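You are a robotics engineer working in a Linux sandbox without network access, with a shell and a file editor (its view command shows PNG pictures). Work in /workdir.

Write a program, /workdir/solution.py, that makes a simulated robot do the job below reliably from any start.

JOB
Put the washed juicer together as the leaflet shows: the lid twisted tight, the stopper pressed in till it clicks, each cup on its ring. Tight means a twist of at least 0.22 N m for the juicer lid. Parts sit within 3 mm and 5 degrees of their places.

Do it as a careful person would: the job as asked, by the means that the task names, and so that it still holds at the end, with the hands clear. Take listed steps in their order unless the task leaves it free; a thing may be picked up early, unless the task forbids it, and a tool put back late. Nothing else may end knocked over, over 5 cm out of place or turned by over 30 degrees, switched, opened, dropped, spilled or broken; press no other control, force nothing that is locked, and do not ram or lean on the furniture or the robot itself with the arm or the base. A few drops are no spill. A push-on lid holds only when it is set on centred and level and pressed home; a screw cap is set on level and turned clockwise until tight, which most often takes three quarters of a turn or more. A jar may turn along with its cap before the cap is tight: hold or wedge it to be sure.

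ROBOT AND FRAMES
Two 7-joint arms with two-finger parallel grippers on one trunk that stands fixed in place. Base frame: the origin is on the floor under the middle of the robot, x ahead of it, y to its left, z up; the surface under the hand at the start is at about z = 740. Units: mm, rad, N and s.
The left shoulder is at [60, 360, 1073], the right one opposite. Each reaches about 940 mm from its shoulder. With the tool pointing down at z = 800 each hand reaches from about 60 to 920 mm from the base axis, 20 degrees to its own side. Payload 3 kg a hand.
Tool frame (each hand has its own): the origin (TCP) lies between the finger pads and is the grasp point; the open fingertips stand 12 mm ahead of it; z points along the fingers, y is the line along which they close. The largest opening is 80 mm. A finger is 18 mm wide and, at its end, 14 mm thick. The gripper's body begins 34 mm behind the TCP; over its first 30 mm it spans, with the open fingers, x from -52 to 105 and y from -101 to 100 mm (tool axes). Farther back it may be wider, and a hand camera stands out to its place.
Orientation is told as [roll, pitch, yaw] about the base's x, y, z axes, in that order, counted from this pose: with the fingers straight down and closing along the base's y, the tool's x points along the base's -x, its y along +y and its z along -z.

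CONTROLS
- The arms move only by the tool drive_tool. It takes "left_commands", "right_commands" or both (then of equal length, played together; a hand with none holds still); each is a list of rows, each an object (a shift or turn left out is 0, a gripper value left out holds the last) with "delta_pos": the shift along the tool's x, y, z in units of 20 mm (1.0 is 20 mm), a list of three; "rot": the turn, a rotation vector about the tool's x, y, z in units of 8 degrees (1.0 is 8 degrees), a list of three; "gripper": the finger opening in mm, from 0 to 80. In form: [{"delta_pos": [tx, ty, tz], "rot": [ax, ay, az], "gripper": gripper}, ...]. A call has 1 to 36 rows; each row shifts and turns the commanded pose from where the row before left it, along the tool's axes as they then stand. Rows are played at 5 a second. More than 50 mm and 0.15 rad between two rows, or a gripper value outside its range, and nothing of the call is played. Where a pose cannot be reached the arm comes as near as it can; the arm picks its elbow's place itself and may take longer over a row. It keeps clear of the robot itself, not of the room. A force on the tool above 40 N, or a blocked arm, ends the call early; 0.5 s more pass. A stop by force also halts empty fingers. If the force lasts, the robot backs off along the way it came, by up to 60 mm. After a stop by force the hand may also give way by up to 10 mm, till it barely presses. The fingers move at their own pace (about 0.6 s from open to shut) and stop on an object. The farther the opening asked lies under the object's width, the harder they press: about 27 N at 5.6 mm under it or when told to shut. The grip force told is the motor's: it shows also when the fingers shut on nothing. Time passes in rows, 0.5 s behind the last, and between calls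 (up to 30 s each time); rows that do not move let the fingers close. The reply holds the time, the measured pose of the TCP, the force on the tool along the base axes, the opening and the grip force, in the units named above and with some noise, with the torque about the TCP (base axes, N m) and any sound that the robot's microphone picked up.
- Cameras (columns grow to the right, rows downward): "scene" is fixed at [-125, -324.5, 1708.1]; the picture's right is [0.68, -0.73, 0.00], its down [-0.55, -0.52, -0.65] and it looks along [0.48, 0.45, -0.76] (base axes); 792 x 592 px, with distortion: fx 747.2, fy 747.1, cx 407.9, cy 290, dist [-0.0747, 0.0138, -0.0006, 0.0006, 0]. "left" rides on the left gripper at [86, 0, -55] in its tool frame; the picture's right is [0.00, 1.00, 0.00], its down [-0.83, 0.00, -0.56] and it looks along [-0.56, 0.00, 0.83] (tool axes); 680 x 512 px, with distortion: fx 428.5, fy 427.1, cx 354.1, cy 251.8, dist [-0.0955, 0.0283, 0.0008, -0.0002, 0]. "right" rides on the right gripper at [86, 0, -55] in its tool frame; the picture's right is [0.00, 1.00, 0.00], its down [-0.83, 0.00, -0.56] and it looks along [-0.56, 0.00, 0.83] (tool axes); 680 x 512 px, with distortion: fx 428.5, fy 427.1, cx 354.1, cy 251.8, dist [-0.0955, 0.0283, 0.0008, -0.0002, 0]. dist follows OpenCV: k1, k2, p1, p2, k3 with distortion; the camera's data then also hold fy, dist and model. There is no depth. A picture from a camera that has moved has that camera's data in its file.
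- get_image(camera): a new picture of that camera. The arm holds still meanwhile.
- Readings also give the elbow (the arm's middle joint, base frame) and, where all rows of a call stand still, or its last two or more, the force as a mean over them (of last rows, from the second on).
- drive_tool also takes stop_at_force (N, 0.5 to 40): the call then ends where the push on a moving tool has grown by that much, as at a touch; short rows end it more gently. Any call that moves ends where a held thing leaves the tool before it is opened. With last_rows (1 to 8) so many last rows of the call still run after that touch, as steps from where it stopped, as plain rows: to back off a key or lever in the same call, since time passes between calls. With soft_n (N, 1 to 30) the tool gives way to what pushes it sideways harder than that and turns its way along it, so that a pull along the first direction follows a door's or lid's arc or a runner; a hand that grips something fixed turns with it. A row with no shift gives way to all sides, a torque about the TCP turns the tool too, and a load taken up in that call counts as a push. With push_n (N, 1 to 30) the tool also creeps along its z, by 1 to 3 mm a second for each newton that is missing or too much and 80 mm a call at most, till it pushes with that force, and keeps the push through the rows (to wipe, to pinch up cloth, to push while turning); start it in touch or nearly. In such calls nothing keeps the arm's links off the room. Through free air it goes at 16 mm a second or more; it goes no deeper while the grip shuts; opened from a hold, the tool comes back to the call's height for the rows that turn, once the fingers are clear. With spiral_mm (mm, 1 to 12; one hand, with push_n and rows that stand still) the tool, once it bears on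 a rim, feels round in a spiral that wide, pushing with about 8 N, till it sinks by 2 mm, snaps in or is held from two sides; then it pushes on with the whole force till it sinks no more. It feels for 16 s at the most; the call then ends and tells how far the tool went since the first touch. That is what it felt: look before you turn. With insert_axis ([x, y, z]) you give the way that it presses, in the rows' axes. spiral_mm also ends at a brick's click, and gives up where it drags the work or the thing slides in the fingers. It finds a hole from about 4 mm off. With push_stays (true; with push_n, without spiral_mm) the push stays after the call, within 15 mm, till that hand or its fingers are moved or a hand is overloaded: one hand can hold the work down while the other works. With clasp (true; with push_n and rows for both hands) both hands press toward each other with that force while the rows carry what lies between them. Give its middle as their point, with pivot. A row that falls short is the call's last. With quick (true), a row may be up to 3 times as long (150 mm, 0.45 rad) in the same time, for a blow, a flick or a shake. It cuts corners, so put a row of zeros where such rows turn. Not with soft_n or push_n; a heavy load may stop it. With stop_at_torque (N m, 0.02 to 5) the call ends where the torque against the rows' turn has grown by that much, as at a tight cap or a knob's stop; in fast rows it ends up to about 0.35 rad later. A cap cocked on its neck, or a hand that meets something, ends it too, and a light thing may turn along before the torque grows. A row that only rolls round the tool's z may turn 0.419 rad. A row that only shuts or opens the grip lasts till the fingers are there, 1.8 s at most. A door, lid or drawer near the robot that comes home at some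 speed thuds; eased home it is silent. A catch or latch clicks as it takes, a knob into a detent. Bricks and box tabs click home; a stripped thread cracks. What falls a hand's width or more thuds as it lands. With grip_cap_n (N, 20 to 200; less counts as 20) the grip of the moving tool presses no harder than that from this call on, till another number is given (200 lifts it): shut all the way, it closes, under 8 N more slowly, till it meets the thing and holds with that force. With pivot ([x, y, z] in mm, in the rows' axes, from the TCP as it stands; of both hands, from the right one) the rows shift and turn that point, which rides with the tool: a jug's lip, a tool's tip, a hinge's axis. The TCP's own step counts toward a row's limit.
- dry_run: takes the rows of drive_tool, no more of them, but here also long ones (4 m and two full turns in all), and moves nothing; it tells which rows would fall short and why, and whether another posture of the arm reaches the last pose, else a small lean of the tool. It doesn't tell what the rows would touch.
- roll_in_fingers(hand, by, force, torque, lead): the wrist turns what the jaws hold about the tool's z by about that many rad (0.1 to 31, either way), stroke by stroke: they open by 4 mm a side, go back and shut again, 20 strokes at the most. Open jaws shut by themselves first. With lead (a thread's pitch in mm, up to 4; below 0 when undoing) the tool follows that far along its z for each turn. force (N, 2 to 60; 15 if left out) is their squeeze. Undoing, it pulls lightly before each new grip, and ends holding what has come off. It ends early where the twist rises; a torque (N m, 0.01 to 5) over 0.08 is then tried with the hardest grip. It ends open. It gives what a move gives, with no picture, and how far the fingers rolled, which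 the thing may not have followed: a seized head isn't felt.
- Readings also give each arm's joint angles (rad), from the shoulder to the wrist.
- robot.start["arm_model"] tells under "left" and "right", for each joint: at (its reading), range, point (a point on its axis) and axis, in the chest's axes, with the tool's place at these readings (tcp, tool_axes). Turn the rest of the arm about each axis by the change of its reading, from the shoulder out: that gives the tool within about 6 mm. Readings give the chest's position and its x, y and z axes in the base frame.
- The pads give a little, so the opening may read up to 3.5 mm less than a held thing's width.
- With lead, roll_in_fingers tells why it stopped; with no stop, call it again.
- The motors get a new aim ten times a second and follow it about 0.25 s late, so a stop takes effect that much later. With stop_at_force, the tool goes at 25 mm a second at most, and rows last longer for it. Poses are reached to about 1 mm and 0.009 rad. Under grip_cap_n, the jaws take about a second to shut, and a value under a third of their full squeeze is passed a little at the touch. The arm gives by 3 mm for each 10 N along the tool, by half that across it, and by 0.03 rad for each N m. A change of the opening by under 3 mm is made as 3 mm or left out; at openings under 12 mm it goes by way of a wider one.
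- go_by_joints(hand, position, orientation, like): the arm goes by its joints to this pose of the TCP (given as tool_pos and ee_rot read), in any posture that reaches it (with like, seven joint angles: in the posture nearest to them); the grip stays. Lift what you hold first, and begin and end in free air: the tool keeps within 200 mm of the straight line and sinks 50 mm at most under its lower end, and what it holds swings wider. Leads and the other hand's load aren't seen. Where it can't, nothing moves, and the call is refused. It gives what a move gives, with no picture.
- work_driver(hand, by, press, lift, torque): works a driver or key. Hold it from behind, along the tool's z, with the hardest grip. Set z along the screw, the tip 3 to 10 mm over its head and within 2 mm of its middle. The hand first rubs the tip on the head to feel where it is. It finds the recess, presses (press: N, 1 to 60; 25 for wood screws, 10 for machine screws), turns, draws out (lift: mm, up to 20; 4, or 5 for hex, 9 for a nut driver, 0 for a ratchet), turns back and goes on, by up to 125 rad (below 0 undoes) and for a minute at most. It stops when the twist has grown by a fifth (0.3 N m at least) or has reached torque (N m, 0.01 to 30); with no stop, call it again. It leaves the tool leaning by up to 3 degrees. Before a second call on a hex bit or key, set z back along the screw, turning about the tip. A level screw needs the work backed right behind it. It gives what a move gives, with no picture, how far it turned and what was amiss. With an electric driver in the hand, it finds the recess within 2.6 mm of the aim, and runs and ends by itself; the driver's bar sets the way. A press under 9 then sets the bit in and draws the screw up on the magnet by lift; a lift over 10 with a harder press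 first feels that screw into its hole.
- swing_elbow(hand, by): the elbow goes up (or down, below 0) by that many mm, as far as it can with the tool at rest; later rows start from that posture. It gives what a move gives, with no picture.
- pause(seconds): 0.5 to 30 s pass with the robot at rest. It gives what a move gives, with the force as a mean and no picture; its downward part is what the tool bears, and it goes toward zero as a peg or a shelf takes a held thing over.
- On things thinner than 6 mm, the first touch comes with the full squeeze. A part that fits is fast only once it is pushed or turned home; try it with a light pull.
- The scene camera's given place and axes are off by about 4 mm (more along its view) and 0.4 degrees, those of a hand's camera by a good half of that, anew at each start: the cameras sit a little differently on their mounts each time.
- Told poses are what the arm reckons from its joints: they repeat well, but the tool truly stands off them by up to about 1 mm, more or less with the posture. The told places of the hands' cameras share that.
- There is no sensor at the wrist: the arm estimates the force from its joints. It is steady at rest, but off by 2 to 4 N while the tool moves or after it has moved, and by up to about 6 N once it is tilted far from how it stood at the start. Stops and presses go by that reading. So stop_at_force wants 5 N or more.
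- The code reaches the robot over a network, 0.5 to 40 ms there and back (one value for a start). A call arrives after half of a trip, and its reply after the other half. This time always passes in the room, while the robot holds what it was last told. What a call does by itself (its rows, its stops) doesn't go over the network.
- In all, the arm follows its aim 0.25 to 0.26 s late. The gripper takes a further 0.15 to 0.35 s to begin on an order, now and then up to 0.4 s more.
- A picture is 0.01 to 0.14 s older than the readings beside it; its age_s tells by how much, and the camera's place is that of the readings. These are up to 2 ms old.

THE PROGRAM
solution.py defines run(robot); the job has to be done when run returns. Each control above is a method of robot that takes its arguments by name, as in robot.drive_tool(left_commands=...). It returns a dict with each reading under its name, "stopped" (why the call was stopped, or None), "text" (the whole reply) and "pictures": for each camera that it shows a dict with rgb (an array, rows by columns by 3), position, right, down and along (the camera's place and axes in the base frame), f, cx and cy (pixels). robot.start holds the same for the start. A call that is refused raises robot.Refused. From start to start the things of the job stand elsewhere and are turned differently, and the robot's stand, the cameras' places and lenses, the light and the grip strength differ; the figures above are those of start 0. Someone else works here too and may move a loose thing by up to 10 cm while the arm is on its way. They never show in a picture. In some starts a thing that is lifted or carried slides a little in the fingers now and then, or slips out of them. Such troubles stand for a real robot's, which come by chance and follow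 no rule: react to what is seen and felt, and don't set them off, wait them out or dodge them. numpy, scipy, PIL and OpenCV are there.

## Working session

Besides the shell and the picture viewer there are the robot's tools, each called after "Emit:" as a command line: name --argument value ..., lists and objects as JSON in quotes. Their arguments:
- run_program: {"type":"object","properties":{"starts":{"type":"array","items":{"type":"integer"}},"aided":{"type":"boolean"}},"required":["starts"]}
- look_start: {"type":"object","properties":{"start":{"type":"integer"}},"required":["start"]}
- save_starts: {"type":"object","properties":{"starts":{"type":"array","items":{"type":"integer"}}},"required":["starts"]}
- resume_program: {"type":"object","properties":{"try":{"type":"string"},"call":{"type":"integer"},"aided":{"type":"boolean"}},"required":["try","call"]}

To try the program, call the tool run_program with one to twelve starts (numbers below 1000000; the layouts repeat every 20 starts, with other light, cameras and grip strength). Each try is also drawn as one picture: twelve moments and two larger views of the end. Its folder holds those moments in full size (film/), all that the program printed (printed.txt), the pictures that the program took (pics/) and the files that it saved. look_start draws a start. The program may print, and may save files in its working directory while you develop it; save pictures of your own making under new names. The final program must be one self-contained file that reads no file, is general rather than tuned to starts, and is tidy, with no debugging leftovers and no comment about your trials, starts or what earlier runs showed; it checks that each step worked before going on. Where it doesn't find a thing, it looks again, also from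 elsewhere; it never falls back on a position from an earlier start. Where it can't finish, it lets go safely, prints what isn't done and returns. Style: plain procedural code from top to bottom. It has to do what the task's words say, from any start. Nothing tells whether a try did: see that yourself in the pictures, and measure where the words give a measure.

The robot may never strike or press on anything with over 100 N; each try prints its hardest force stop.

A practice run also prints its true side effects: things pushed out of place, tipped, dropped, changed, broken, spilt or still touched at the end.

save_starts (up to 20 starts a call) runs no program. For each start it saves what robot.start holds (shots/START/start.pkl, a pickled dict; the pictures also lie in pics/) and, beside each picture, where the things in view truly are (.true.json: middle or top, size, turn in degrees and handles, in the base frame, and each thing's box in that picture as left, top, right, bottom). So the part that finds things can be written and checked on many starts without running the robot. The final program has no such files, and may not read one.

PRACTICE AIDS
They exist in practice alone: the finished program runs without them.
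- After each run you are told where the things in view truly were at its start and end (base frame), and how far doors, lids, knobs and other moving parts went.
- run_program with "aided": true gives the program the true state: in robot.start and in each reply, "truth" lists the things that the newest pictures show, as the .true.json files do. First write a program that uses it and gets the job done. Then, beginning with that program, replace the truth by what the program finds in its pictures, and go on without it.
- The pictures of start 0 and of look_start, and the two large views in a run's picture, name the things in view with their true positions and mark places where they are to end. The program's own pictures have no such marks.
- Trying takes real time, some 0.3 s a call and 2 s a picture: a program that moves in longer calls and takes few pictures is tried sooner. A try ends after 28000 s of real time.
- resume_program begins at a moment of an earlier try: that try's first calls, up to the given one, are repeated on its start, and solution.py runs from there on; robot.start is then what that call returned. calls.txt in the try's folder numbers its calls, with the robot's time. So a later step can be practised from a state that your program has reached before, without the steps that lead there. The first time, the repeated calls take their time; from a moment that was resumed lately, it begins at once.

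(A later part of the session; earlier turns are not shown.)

```bash
cd /workdir; ls runs | tail -20; wc -l src/*.py; for s in 222; do grep -v '      \. ' runs/041_start$s/log.txt | cut -c1-220 | head -120; done
```

```text
038_start208
038_start209
038_start210
038_start211
039_start212
039_start213
039_start215
039_start217
039_start218
039_start219
040_start213
040_start219
040_start220
040_start221
041_start222
041_start223
041_start224
041_start225
041_start226
041_start227
   84 src/a_head.py
  178 src/b_shapes.py
  206 src/c_vision.py
  192 src/d_search.py
  301 src/e_arms.py
  266 src/f_plan.py
  203 src/g_look.py
  428 src/h_job.py
 1858 total
   0    0.0 ===== survey cpu 0
   0    0.0 travel right
  29   21.2 travel left
  57   47.5    search motor q 0.47 [661.8, 63.6] ERR [0.8, 2.6, 0.5] yaw -0.3 truetilt 0 age 0
  57   47.5    search leaflet q 0.79 [941.3, 88.2] ERR [2.3, 1.2, 1.0] yaw 0.0 truetilt 0 age 3
  57   47.5    search block q 0.72 [535.1, 51.0] ERR [0.1, 1.0, 0.0] yaw -0.0 truetilt 0 age 3
  57   47.5    search hopper q 0.79 [749.9, -386.0] ERR [0.9, 0.0, -0.3] yaw 0.0 truetilt 0 age 0
  57   47.5    search bowl q 0.58 [717.0, 340.0] ERR [-0.1, 0.3, 0.3] yaw 0.3 truetilt 0 age 0
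  57   47.5    search seal q 0.69 [776.2, 52.2] ERR [0.2, 1.2, 0.7] yaw 0.0 truetilt 0 age 0
  57   47.5    search gate q 0.76 [561.0, -32.6] ERR [0.0, 0.4, 0.6] yaw 1.0 truetilt 0 age 0
  57   47.5    search stopper q 0.59 [529.3, -174.5] ERR [0.3, 0.5, 1.0] yaw 0.0 truetilt 0 age 0
  57   47.5    search auger q 0.53 [491.5, -33.6] ERR [0.5, 1.4, 0.7] yaw 0.0 truetilt 0 age 0
  57   47.5    search cage q 0.68 [506.8, 174.8] ERR [-0.2, 0.8, 1.1] yaw 0.0 truetilt 0 age 0
  57   47.5    search strainer q 0.61 [529.2, 413.2] ERR [0.2, 0.2, 0.9] yaw 0.0 truetilt 0 age 0
  57   47.5    search lid q 0.58 [661.7, -164.1] ERR [0.7, 0.9, 0.2] yaw 0.0 truetilt 0 age 0
  57   47.5    search pulp cup q 0.56 [598.1, -304.2] ERR [0.1, -0.2, 0.1] yaw 0.0 truetilt 0 age 0
  57   47.5    search pusher q 0.49 [521.2, -368.5] ERR [0.2, 0.5, 0.5] yaw 0.0 truetilt 0 age 0
  57   47.5    search juice cup q 0.42 [716.1, 513.3] ERR [0.1, 1.3, -0.6] yaw 0.0 truetilt 0 age 0
  57   47.5 find juice cup
  57   47.5 travel right
  69   90.0    search juice cup q 0.43 [715.6, 512.5] ERR [-0.4, 0.5, -0.1] yaw 0.0 truetilt 0 age 0
  69   90.0    fallen juice cup q 0.38 tilt 175 ERR [-1.2, 1.5, 1.6] yaw 0.0 truetilt 0 age 0 spots [[716.0, 513.0], [798.0, 579.0], [762.0, 583.0], [690.0, 571.0], [726.0, 571.0]] cpu 6
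  69   90.0 ===== topple lid cpu 103
  69   90.0 take lid ('right', (81, 49, 0, 0), 0, 0, 0, 0)
  69   90.0 reach_for lid right
  69   90.0 travel left
  76  105.1 travel right
  83  112.5    fit lid q 0.68 moved [-0.2, 0.1, 0.0] yaw 0.0 tilt 0.0 ERR [0.1, 0.5, 0.5] yaw 0.0 truetilt 0 age 0
  86  117.8    fit lid q 0.73 moved [-0.2, -0.0, 0.1] yaw 0.0 tilt 0.0 ERR [-0.2, 0.4, 0.6] yaw 0.0 truetilt 0 age 0
  91  122.9 travel right
  96  129.6 !!! DROPPED lid
  97  131.6 recover
  98  134.5 find lid
 109  143.1    search lid q 0.15 [684.4, -217.9] ERR [-7.6, 8.1, 6.0] yaw 0.0 truetilt 113 age 0
 109  143.1    fallen lid q 0.53 tilt 113 ERR [0.5, 0.1, 0.3] yaw 0.0 truetilt 113 age 0 spots [[603.0, -139.0], [685.0, -213.0], [725.0, -245.0], [637.0, -197.0], [677.0, -265.0]] cpu 14
 121  169.7    search lid q 0.12 [681.5, -214.0] ERR [-10.5, 12.0, 6.4] yaw 0.0 truetilt 113 age 0
 121  169.7    fallen lid q 0.55 tilt 113 ERR [0.5, 0.8, 0.7] yaw 0.0 truetilt 113 age 0 spots [[692.0, -226.0]] cpu 3
 121  169.7 move_on_table lid
 121  169.7 take lid ('right', (81, 49, 0, 0), 80, 0, 0, 0)
 121  169.7 reach_for lid right
 122  175.1 travel right
 127  180.5    fit lid q 0.66 moved [0.3, -0.4, -0.0] yaw -0.0 tilt 113.0 ERR [0.9, 0.3, 0.9] yaw 0.0 truetilt 113 age 0
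 130  184.9    fit lid q 0.58 moved [-0.1, 0.2, 0.2] yaw 0.0 tilt 113.0 ERR [0.6, 0.4, 1.0] yaw 0.0 truetilt 113 age 0
 134  190.0 set_aside right
 134  190.0 travel right
 142  201.3    fit lid q 0.65 moved [0.4, -0.4, 0.2] yaw -0.0 tilt 0.7 ERR [-0.3, 0.7, -0.1] yaw 0.0 truetilt 0 age 0
 147  208.3 let_go right
 149  211.8 find lid
 162  226.1    search lid q 0.74 [711.9, -206.2] ERR [-0.1, -0.2, 0.3] yaw 0.0 truetilt 0 age 0
 162  226.1    fallen lid q 0.16 tilt 113 ERR [-18.7, 3.4, -7.8] yaw 0.0 truetilt 0 age 0 spots [[711.0, -206.0], [717.0, -204.0], [669.0, -220.0], [681.0, -168.0], [765.0, -188.0]] cpu 14
 162  226.1 take lid ('right', (81, 49, 0, 0), 0, 0, 0, 0)
 162  226.1 reach_for lid right
 163  242.8 travel right
 167  245.7    fit lid q 0.66 moved [-0.1, -0.1, 0.4] yaw 0.0 tilt 0.0 ERR [-0.3, -0.3, 0.7] yaw 0.0 truetilt 0 age 0
 170  250.3    fit lid q 0.73 moved [-0.2, -0.0, 0.2] yaw 0.0 tilt 0.0 ERR [-0.5, -0.3, 0.4] yaw 0.0 truetilt 0 age 0
 175  255.6 set_aside right
 175  255.6 travel right
 179  258.6    fit lid q 0.74 moved [0.4, -0.0, 0.3] yaw 0.0 tilt 0.3 ERR [-0.1, 0.0, 0.3] yaw 0.0 truetilt 0 age 0
 184  265.9 let_go right
 187  269.3    fit lid q 0.67 moved [0.0, -0.1, 0.2] yaw 0.0 tilt 0.0 ERR [-0.4, -0.1, 0.7] yaw 0.0 truetilt 0 age 0
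 187  269.3 ===== topple strainer cpu 147
 187  269.3 take strainer ('left', (59.5, 3, 9, 37.8), 0, 1, 0, 0)
 187  269.3 reach_for strainer left
 187  269.3 travel right
 194  277.8 travel left
 200  282.9    fit strainer q 0.61 moved [-0.2, 0.0, 0.7] yaw 0.0 tilt 0.0 ERR [0.2, 0.2, 0.4] yaw 0.0 truetilt 0 age 0
 203  287.3    fit strainer q 0.07 moved [-0.5, -1.7, 0.1] yaw 0.0 tilt 0.0 ERR [39.7, 82.5, -0.2] yaw 0.0 truetilt 0 age 0
 203  287.3 !!! reach_for the strainer is not where it was
 203  287.3 recover
 204  290.5 find strainer
 215  298.4    search strainer q 0.49 [488.7, 329.5] ERR [-0.3, 0.5, 0.4] yaw 0.0 truetilt 0 age 0
 215  298.4    fallen strainer q 0.26 tilt 177 ERR [-12.3, 43.3, -2.5] yaw 0.0 truetilt 0 age 0 spots [[529.0, 413.0], [487.0, 335.0], [491.0, 299.0], [471.0, 367.0], [523.0, 323.0]] cpu 11
 215  298.4 take strainer ('left', (59.5, 3, 9, 37.8), 0, -1, 0, 0)
 215  298.4 reach_for strainer left
 216  311.9 travel left
 220  314.2    fit strainer q 0.73 moved [-0.1, 0.1, 0.0] yaw 0.0 tilt 0.0 ERR [-0.4, 0.6, 0.4] yaw 0.0 truetilt 0 age 0
 223  318.7    fit strainer q 0.70 moved [-0.2, -0.2, 0.3] yaw 0.0 tilt 0.0 ERR [-0.6, 0.4, 0.7] yaw 0.0 truetilt 0 age 0
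 228  322.8 travel left
 233  329.5 !!! DROPPED strainer
 234  331.5 recover
 235  334.4 find strainer
 243  341.8    search strainer q 0.24 [533.1, 528.3] ERR [-3.9, -9.7, -2.3] yaw 0.0 truetilt 76 age 0
 243  341.8    fallen strainer q 0.71 tilt 76 ERR [0.2, 0.5, -0.1] yaw 0.0 truetilt 76 age 0 spots [[523.0, 484.0], [531.0, 574.0], [515.0, 542.0], [567.0, 578.0], [551.0, 542.0]] cpu 6
 251  353.9    search strainer q 0.22 [532.9, 529.2] ERR [-4.1, -8.8, -2.4] yaw 0.0 truetilt 76 age 0
 251  353.9    fallen strainer q 0.67 tilt 75 ERR [0.6, 0.1, -0.2] yaw 0.0 truetilt 76 age 0 spots [[537.0, 539.0]] cpu 1
 251  353.9 move_on_table strainer
 251  353.9 take strainer ('left', (3, 54.5, 8, 0), -85, 0, 0, 0)
 251  353.9 reach_for strainer left
 252  356.8 travel left
 257  359.4    fit strainer q 0.63 moved [-0.1, -0.6, 0.1] yaw -0.0 tilt 75.6 ERR [-0.1, -0.3, -0.2] yaw 0.0 truetilt 76 age 0
 260  363.9    fit strainer q 0.62 moved [-0.0, 0.6, 0.4] yaw -0.1 tilt 76.6 ERR [0.2, 0.4, -0.4] yaw 0.0 truetilt 76 age 0
 264  368.9 set_aside left
 264  368.9 travel left
 264  368.9 !!! travel no clear way for the left hand
 264  368.9 recover
 265  375.8 set_aside left
 265  375.8 travel left
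 265  375.8 !!! travel no clear way for the left hand
 265  375.8 recover
 266  383.0 set_aside left
 266  383.0 travel left
 266  383.0 !!! travel no clear way for the left hand
 266  383.0 recover
 267  390.7 set_aside left
 267  390.7 travel left
 267  390.7 !!! travel no clear way for the left hand
 267  390.7 recover
 268  397.5 set_aside left
 268  397.5 travel left
 268  397.5 !!! travel no clear way for the left hand
 268  397.5 recover
 269  403.3 set_aside left
 269  403.3 travel left
 269  403.3 !!! travel no clear way for the left hand
```

```bash
cd /workdir; cat src/a_*.py src/e_*.py
```

```text
"""Puts the slow juicer together in the order of its leaflet.

Lengths are in mm and angles in rad. The place of a thing is a 4 x 4 matrix with its origin in the
middle of the thing's foot. The pose of a hand is [x, y, z, roll, pitch, yaw], as the robot reads it.
"""
from itertools import product

import cv2
import numpy as np
from scipy.ndimage import map_coordinates
from scipy.spatial.transform import Rotation

TABLE = 740.0
HANDS = ('left', 'right')
UP = np.array([0.0, 0.0, 1.0])
DEG = np.pi / 180
FALLEN = 30 * DEG
TOOL_DOWN = np.diag([-1.0, 1.0, -1.0])

where = {}      # name: place in the base frame, for each thing that is not in a hand
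held = {}       # hand: (name, place in the tool frame)
mount = {}      # camera: correction of its place
state = {}      # the robot, its last readings, the work area and the parts on the motor so far
rng = np.random.default_rng(0)


class Trouble(Exception):
    """A step did not work out."""


# ---------------------------------------------------------------- geometry

def unit(v):
    return v / np.maximum(np.linalg.norm(v, axis=-1, keepdims=True), 1e-9)


def heading(angle):
    return np.array([np.cos(angle), np.sin(angle), 0.0])


def wrap(angle, period=2 * np.pi):
    return (angle + period / 2) % period - period / 2


def frame(position, rotation=np.eye(3)):
    place = np.eye(4)
    place[:3, :3], place[:3, 3] = rotation, position
    return place


def upright(position, yaw=0.0):
    return frame(position, Rotation.from_rotvec(yaw * UP).as_matrix())


def yaw_of(place):
    return np.arctan2(place[1, 0], place[0, 0])


def tilt_of(place):
    return np.arccos(np.clip(place[2, 2], -1, 1))


def carry(place, points):
    return points @ place[:3, :3].T + place[:3, 3]


def local(place, points):
    return (points - place[:3, 3]) @ place[:3, :3]


def shifted(twist, pivot):
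    """The motion that turns by twist[3:] about the pivot and shifts by twist[:3]."""
    turn = Rotation.from_rotvec(twist[3:]).as_matrix()
    return frame(pivot - turn @ pivot + twist[:3], turn)


def tool_axes(poses):
    return Rotation.from_euler('xyz', np.asarray(poses)[..., 3:]).as_matrix() @ TOOL_DOWN


def tool_frame(pose):
    return frame(pose[:3], tool_axes(pose))


# ---------------------------------------------------------------- arms

SIDE = {'left': 1, 'right': -1}
OTHER = {'left': 'right', 'right': 'left'}
PARKED = {hand: np.array([480, 360 * SIDE[hand], 1260, 0, 0, 0.0]) for hand in HANDS}
JOINT_LOW = np.array([-2.7, -1.6, -1.0, 0.2, -2.7, 0.12, -3.5])
JOINT_HIGH = np.array([1.2, 1.6, 1.0, 3.02, 2.7, 3.0, 1.93])


def posture(hand, poses):
    """For poses of a hand, with the elbow up: joint angles, wrist, elbow, the arm's stretch and the forearm's axis."""
    side, axes = SIDE[hand], tool_axes(poses.reshape(-1, 6)).reshape(*poses.shape[:-1], 3, 3)
    shoulder, z = np.array([60, 360 * side, 1073.0]), axes[..., 2]
    upper, fore = np.hypot(316, 82.5), np.hypot(384, 82.5)

    def angle(a, b, about):
        return np.arctan2((np.cross(a, b) * about).sum(-1), (a * b).sum(-1))

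    def swung(by):
        return np.sin(by)[..., None] * out + np.cos(by)[..., None] * UP

    flange = poses[..., :3] - 207 * z
    along = unit((flange - shoulder) * [1, 1, 0]) - 0.5 * UP
    for _ in range(8):
        offset = unit(along - (along * z).sum(-1, keepdims=True) * z)
        wrist = flange - 88 * offset
        stretch, out = np.linalg.norm(wrist - shoulder, axis=-1), unit((wrist - shoulder) * [1, 1, 0])
        dip = np.arccos((wrist - shoulder)[..., 2] / stretch)
        rise = dip - np.arccos(np.clip((upper ** 2 + stretch ** 2 - fore ** 2) / (2 * upper * stretch), -1, 1))
        fall = dip + np.arccos(np.clip((fore ** 2 + stretch ** 2 - upper ** 2) / (2 * fore * stretch), -1, 1))
        fall += np.arctan2(82.5, 384)
        along = swung(fall)
    lean = rise - np.arctan2(82.5, 316)
    joints = np.stack([-side * np.arctan2(out[..., 1], out[..., 0]), lean, 0 * lean, fall - lean,
                       -side * angle(np.cross(UP, out), unit(np.cross(along, z)), along),
                       np.arccos(np.clip((along * z).sum(-1), -1, 1)),
                       wrap(np.pi / 4 - side * angle(offset, -axes[..., 0], z)) - np.pi / 4], -1)
    return joints, wrist, shoulder + upper * swung(rise), stretch, along


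def strain(hand, poses):
    """A cost for poses that are near the end of the arm's range; infinite beyond it."""
    joints, _, _, stretch, _ = posture(hand, poses)
    room = np.minimum(joints - JOINT_LOW, JOINT_HIGH - joints).min(-1)
    cost = 0.03 * np.maximum(stretch - 640, 0) ** 2 + 600 * np.maximum(0.35 - room, 0) ** 2
    return np.where((room > 0) & (stretch < 712), cost, np.inf)


def unwound(hand, poses, last_joint=-np.pi / 4):
    """The same poses with the yaw counted so that the last joint is within half a turn of an angle."""
    poses = np.array(poses, float)
    middle = np.arctan2(poses[..., 1] - 360 * SIDE[hand], poses[..., 0] - 60) + SIDE[hand] * last_joint
    poses[..., 5] = middle + wrap(poses[..., 5] - middle)
    return poses


def moved(pose, offset):
    return pose + np.append(offset, [0, 0, 0])


def pose_from(hand, tools):
    angles = Rotation.from_matrix(tools[..., :3, :3] @ TOOL_DOWN).as_euler('xyz')
    return unwound(hand, np.concatenate([tools[..., :3, 3], angles], -1))


def act(control, **arguments):
    reply = getattr(state['robot'], control)(**arguments)
    if 'left_tool_pos' in reply:
        state['readings'] = reply
        state['snapped'] |= 'heard: snap' in reply['text']
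    return reply


def drive(hand, rows, **options):
    return act('drive_tool', **{hand + '_commands': rows}, **options)


def reading(hand, name):
    return state['readings'][hand + '_' + name]


def pose_of(hand):
    return unwound(hand, [*reading(hand, 'tool_pos'), *reading(hand, 'ee_rot')], reading(hand, 'joint angles')[6])


def between(a, b, step, turn):
    count = int(max(np.linalg.norm((b - a)[:3]) / step, np.linalg.norm((b - a)[3:]) / turn)) + 1
    return np.linspace(a, b, count + 1)


def rows_through(hand, poses, step=40.0, turn=0.13):
    """Rows that lead from where the hand is through the poses, with a halt at each corner."""
    rows, last = [], pose_of(hand)
    for pose in poses:
        way = between(last, pose, step, turn)
        axes = tool_axes(way)
        rows += [{}] if rows else []
        for i in range(len(way) - 1):
            rows.append({'delta_pos': ((way[i + 1] - way[i])[:3] @ axes[i] / 20).tolist(),
                         'rot': (Rotation.from_matrix(axes[i].T @ axes[i + 1]).as_rotvec() / (8 * DEG)).tolist()})
        last = pose
    return rows


def move(hand, *poses, step=40.0, turn=0.13, **options):
    """Moves through the poses in straight lines; gives the last reply."""
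    rows = rows_through(hand, poses, step, turn)
    for first in range(0, len(rows), 36):
        reply = drive(hand, rows[first:first + 36], **options)
        if reply['stopped'] or 'out of reach' in reply['text']:
            break
    return reply


def feel(hand, pose, step=5.0, force=6.0):
    """Moves slowly toward a pose till something is touched; gives the way that is left. As the force
    reading is noisy, a stop counts as a touch only if a second push gets no farther."""
    left = np.inf
    for _ in range(5):
        stopped = move(hand, pose, step=step, stop_at_force=force)['stopped']
        before, left = left, np.linalg.norm((pose - pose_of(hand))[:3])
        if not stopped or left < 4.5 or before - left < 1.5:
            break
    check_hold(hand)
    return left


def nudge(hand, up):
    """Raises the aim of the hand, or lowers it; against something that gives a steady push."""
    drive(hand, rows_through(hand, [moved(pose_of(hand), up * UP)], 15) + [{}])


def check_hold(hand):
    """Makes sure that the load of a hand is still in it. A weak grip is read again after a while."""
    def empty():
        return reading(hand, 'grip_width') < 1.2 or reading(hand, 'finger_force') < 1.5

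    if hand in held and empty() and act('pause', seconds=1.5) and empty():
        name, inside = held.pop(hand)
        state['lost'][name] = (tool_frame(pose_of(hand)) @ inside)[:3, 3]
        raise Trouble('the %s is not in the %s hand' % (name, hand))


def set_grip(hand, opening):
    if abs(reading(hand, 'grip_width') - opening) > 1:
        drive(hand, [{'gripper': float(opening)}])


def look(hand):
    picture = act('get_image', camera=hand)['pictures'][hand]
    return make_view(picture, hand, tool_frame(pose_of(hand)), reading(hand, 'grip_width'))


# ---------------------------------------------------------------- keeping clear

def hand_balls(opening):
    """Balls that enclose the hand, as rows of x, y, z and radius in the tool frame."""
    finger = ((6.5, 7, 9, 3), (3, 7, 5, 7), (3, 7, -2, 7), (3, 8, -9, 8), (3, 11, -17, 10), (3, 14, -26, 12))
    parts = [(a * x, b * (opening / 2 + y), z, r) for x, y, z, r in finger for a in (1, -1) for b in (1, -1)]
    parts += [(x, y, -46, 12) for x in (-10, 10) for y in np.linspace(-91, 91, 13)]
    parts += [(0, y, -78, 33) for y in np.linspace(-73, 73, 5)]
    parts += [(-38, 0, -60, 20), (86, -5, -66, 19), (86, 5, -66, 19), (55, 0, -82, 14), (0, -60, -127, 36),
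              (0, 0, -135, 50), (0, 0, -175, 54), (0, 0, -207, 64)]
    return np.array(parts, float)


def balls(hand, poses, opening, load=None):
    """Centres and radii of balls that enclose the hand, its load, a (name, place in the tool), and the
    forearm, which reaches the wrist by a plate on its inner side."""
    parts, axes = hand_balls(opening), tool_axes(poses)
    if load:
        skin = SHAPES[load[0]]['skin']
        parts = np.vstack([parts, [(*point, 2) for point in carry(load[1], skin[::len(skin) // 90 + 1])]])
    _, wrist, elbow, _, along = posture(hand, poses)
    inward = SIDE[hand] * unit(np.cross(axes[..., 2], along))
    arm = [wrist + share * (elbow - wrist) for share in np.linspace(0, 1, 6)]
    arm += [wrist - back * along + out * inward for back, out in ((0, 85), (70, 85), (140, 75), (210, 50))]
    centres = poses[:, None, :3] + np.einsum('pij,bj->pbi', axes, parts[:, :3])
    return np.concatenate([centres, np.stack(arm, 1)], 1), np.append(parts[:, 3], [64] * 6 + [48, 42, 42, 48])


def clearance(hand, poses, opening, things, other, load=None):
    """For each pose: the room to the table, the other arm, the left wall and each thing, and how far
    the hand sticks out of the area in which the things were found, beyond which there may be more walls."""
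    centres, radii = balls(hand, poses, opening, load)
    theirs, their_radii = balls(OTHER[hand], other[None], 80)
    mine, large = radii > 15, their_radii > 15
    apart = np.linalg.norm(centres[:, mine, None] - theirs[0, large], axis=-1) - radii[mine, None] - their_radii[large]
    room = [(centres[..., 2] - radii).min(1) - TABLE, apart.min((1, 2)) - 10,
            state['wall'] - (centres[..., 1] + radii).max(1)]
    for name, place in things:
        points = local(place, centres)
        gaps = np.linalg.norm(points - SHAPES[name]['middle'], axis=-1) - SHAPES[name]['reach']
        near = gaps < radii + 30
        gaps[near] = gap(name, points[near])
        room.append((gaps - radii).min(1))
    left, right, back = state['area']
    beyond = np.maximum.reduce([centres[..., 1] - left, right - centres[..., 1], centres[..., 0] - back]) + radii
    return np.stack(room, 1), np.maximum(beyond.max(1), 0)


def smooth(hand, poses):
    """Whether the arm can follow each row of poses without a leap of its joints."""
    leaps = abs(np.diff(posture(hand, poses)[0], axis=-2)).max((-1, -2))
    return np.isfinite(strain(hand, poses[..., 1:, :])).all(-1) & (leaps < 0.6)


def routes(hand, goal):
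    """Clear ways to a pose, each up or down, across, and up or down, the best first. A hand that leans
    may straighten on the way. Those that come near the other arm or stick out of the work area are
    left till last."""
    start = pose_of(hand)
    around = (reading(hand, 'grip_width'), scene(), pose_of(OTHER[hand]), held.get(hand))
    ends, stuck_out = clearance(hand, np.array([start, goal]), *around)
    halfway = (start + goal)[:2] / 2
    hubs = [halfway, [480, 200 * SIDE[hand]], [0.5 * min(start[0], goal[0]) + 180, halfway[1]]]
    choices, doubtful = [], []
    for z in [start[2], goal[2], *np.arange(min(start[2], goal[2], 980) + 20, 1200, 30)]:
        for lean in (1, 0) if abs(np.append(start[3:5], goal[3:5])).max() > 20 * DEG else [1]:
            a, b = [np.array([*pose[:2], z, *pose[3:5] * lean, pose[5]]) for pose in (start, goal)]
            bends = [[a, np.append(hub, a[2:]), np.append(hub, last[2:]), last]
                     for hub in hubs for last in (b, moved(b, max(goal[2] - z, 0) * UP))]
            for way in [[a, b]] + bends:
                length = sum(np.linalg.norm((q - p)[:3]) for p, q in zip([start, *way], [*way, goal]))
                choices.append((length + 0.2 * abs(z - 1020) + 40 * len(way) - 100 * lean, way))
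    for _, way in sorted(choices, key=lambda choice: choice[0]):
        legs = [between(start, way[0], 15, 0.12), np.vstack([between(p, q, 15, 0.12) for p, q in zip(way, way[1:])]),
                between(way[-1], goal, 15, 0.12)]
        poses = np.vstack(legs)
        if not smooth(hand, poses[np.isfinite(strain(hand, poses)).argmax():]):
            continue
        room, beyond = clearance(hand, poses, *around)
        first, last = [np.minimum(end, 2) - 1.5 + np.minimum(25 * abs(leg - pose)[:, 3:].max(1, keepdims=True), 11)
                       for end, leg, pose in zip(ends, legs[::2], (start, goal))]
        across = np.tile(np.append(110, np.full(room.shape[1] - 1, 12)), (len(legs[1]), 1))
        short = (np.vstack([first, across, last]) - room).max(0)
        doubt = max(short[1], beyond.max() - stuck_out.max() - 8)
        corners = [*way, goal]
        if np.delete(short, 1).max() <= 0:
            if doubt <= 0:
                yield corners
            elif doubt < 60:
                doubtful.append((doubt, corners))
    yield from [corners for _, corners in sorted(doubtful, key=lambda entry: entry[0])]


def in_reach(hand, poses):
    rows = [row for row in rows_through(hand, poses, 150, 0.5) if row]
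    return 'fall short' not in state['robot'].dry_run(**{hand + '_commands': rows[:36]})['text']


def untwist(hand):
    """As an arm moves, its first and third joints wind up against each other and its elbow leans out,
    to where there may be a wall. This turns them back, if the hand is in free air."""
    pose, before = pose_of(hand), np.inf
    room = clearance(hand, pose[None], reading(hand, 'grip_width'), scene(), pose_of(OTHER[hand]), held.get(hand))[0]
    for _ in range(4 if room.min() > 20 else 0):
        joints = np.array(reading(hand, 'joint angles'))
        winding = joints[2] - 0.58 * posture(hand, pose)[0][0] - 0.1
        if not 0.25 < abs(winding) < before - 0.05:
            return
        before, joints[:3] = abs(winding), joints[:3] + np.clip(winding, -0.6, 0.6) * np.array([1, 0, -1])
        try:
            act('go_by_joints', hand=hand, position=pose[:3].tolist(), orientation=wrap(pose[3:]).tolist(),
                like=joints.tolist())
        except state['robot'].Refused:
            return
        check_hold(hand)


def clear_way(hand, goal):
    """The corners of a clear way to a pose that the arm can follow, or None."""
    return next((way for _, way in zip(range(12), routes(hand, unwound(hand, goal))) if in_reach(hand, way)), None)


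def follow(hand, way):
    """Takes a hand along a way, in short stages; where it is stopped, it goes one stage back."""
    for corner in way:
        if abs((corner - pose_of(hand)) * [1, 1, 1, 100, 100, 100]).max() > 2.5:
            stages = between(pose_of(hand), corner, 230, 2.4)
            for before, stage in zip(stages, stages[1:]):
                stopped = move(hand, stage)['stopped']
                check_hold(hand)
                if stopped or np.linalg.norm((pose_of(hand) - stage)[:3]) > 12:
                    move(hand, before, step=20, turn=0.07)
                    raise Trouble('the %s hand was stopped on its way' % hand)
                untwist(hand)


def travel(hand, goal):
    way = clear_way(hand, goal)
    if not way:
        raise Trouble('no clear way for the %s hand' % hand)
    follow(hand, way)


def park(hand):
    if abs(pose_of(hand) - PARKED[hand]).max() > 5:
        travel(hand, PARKED[hand])
```

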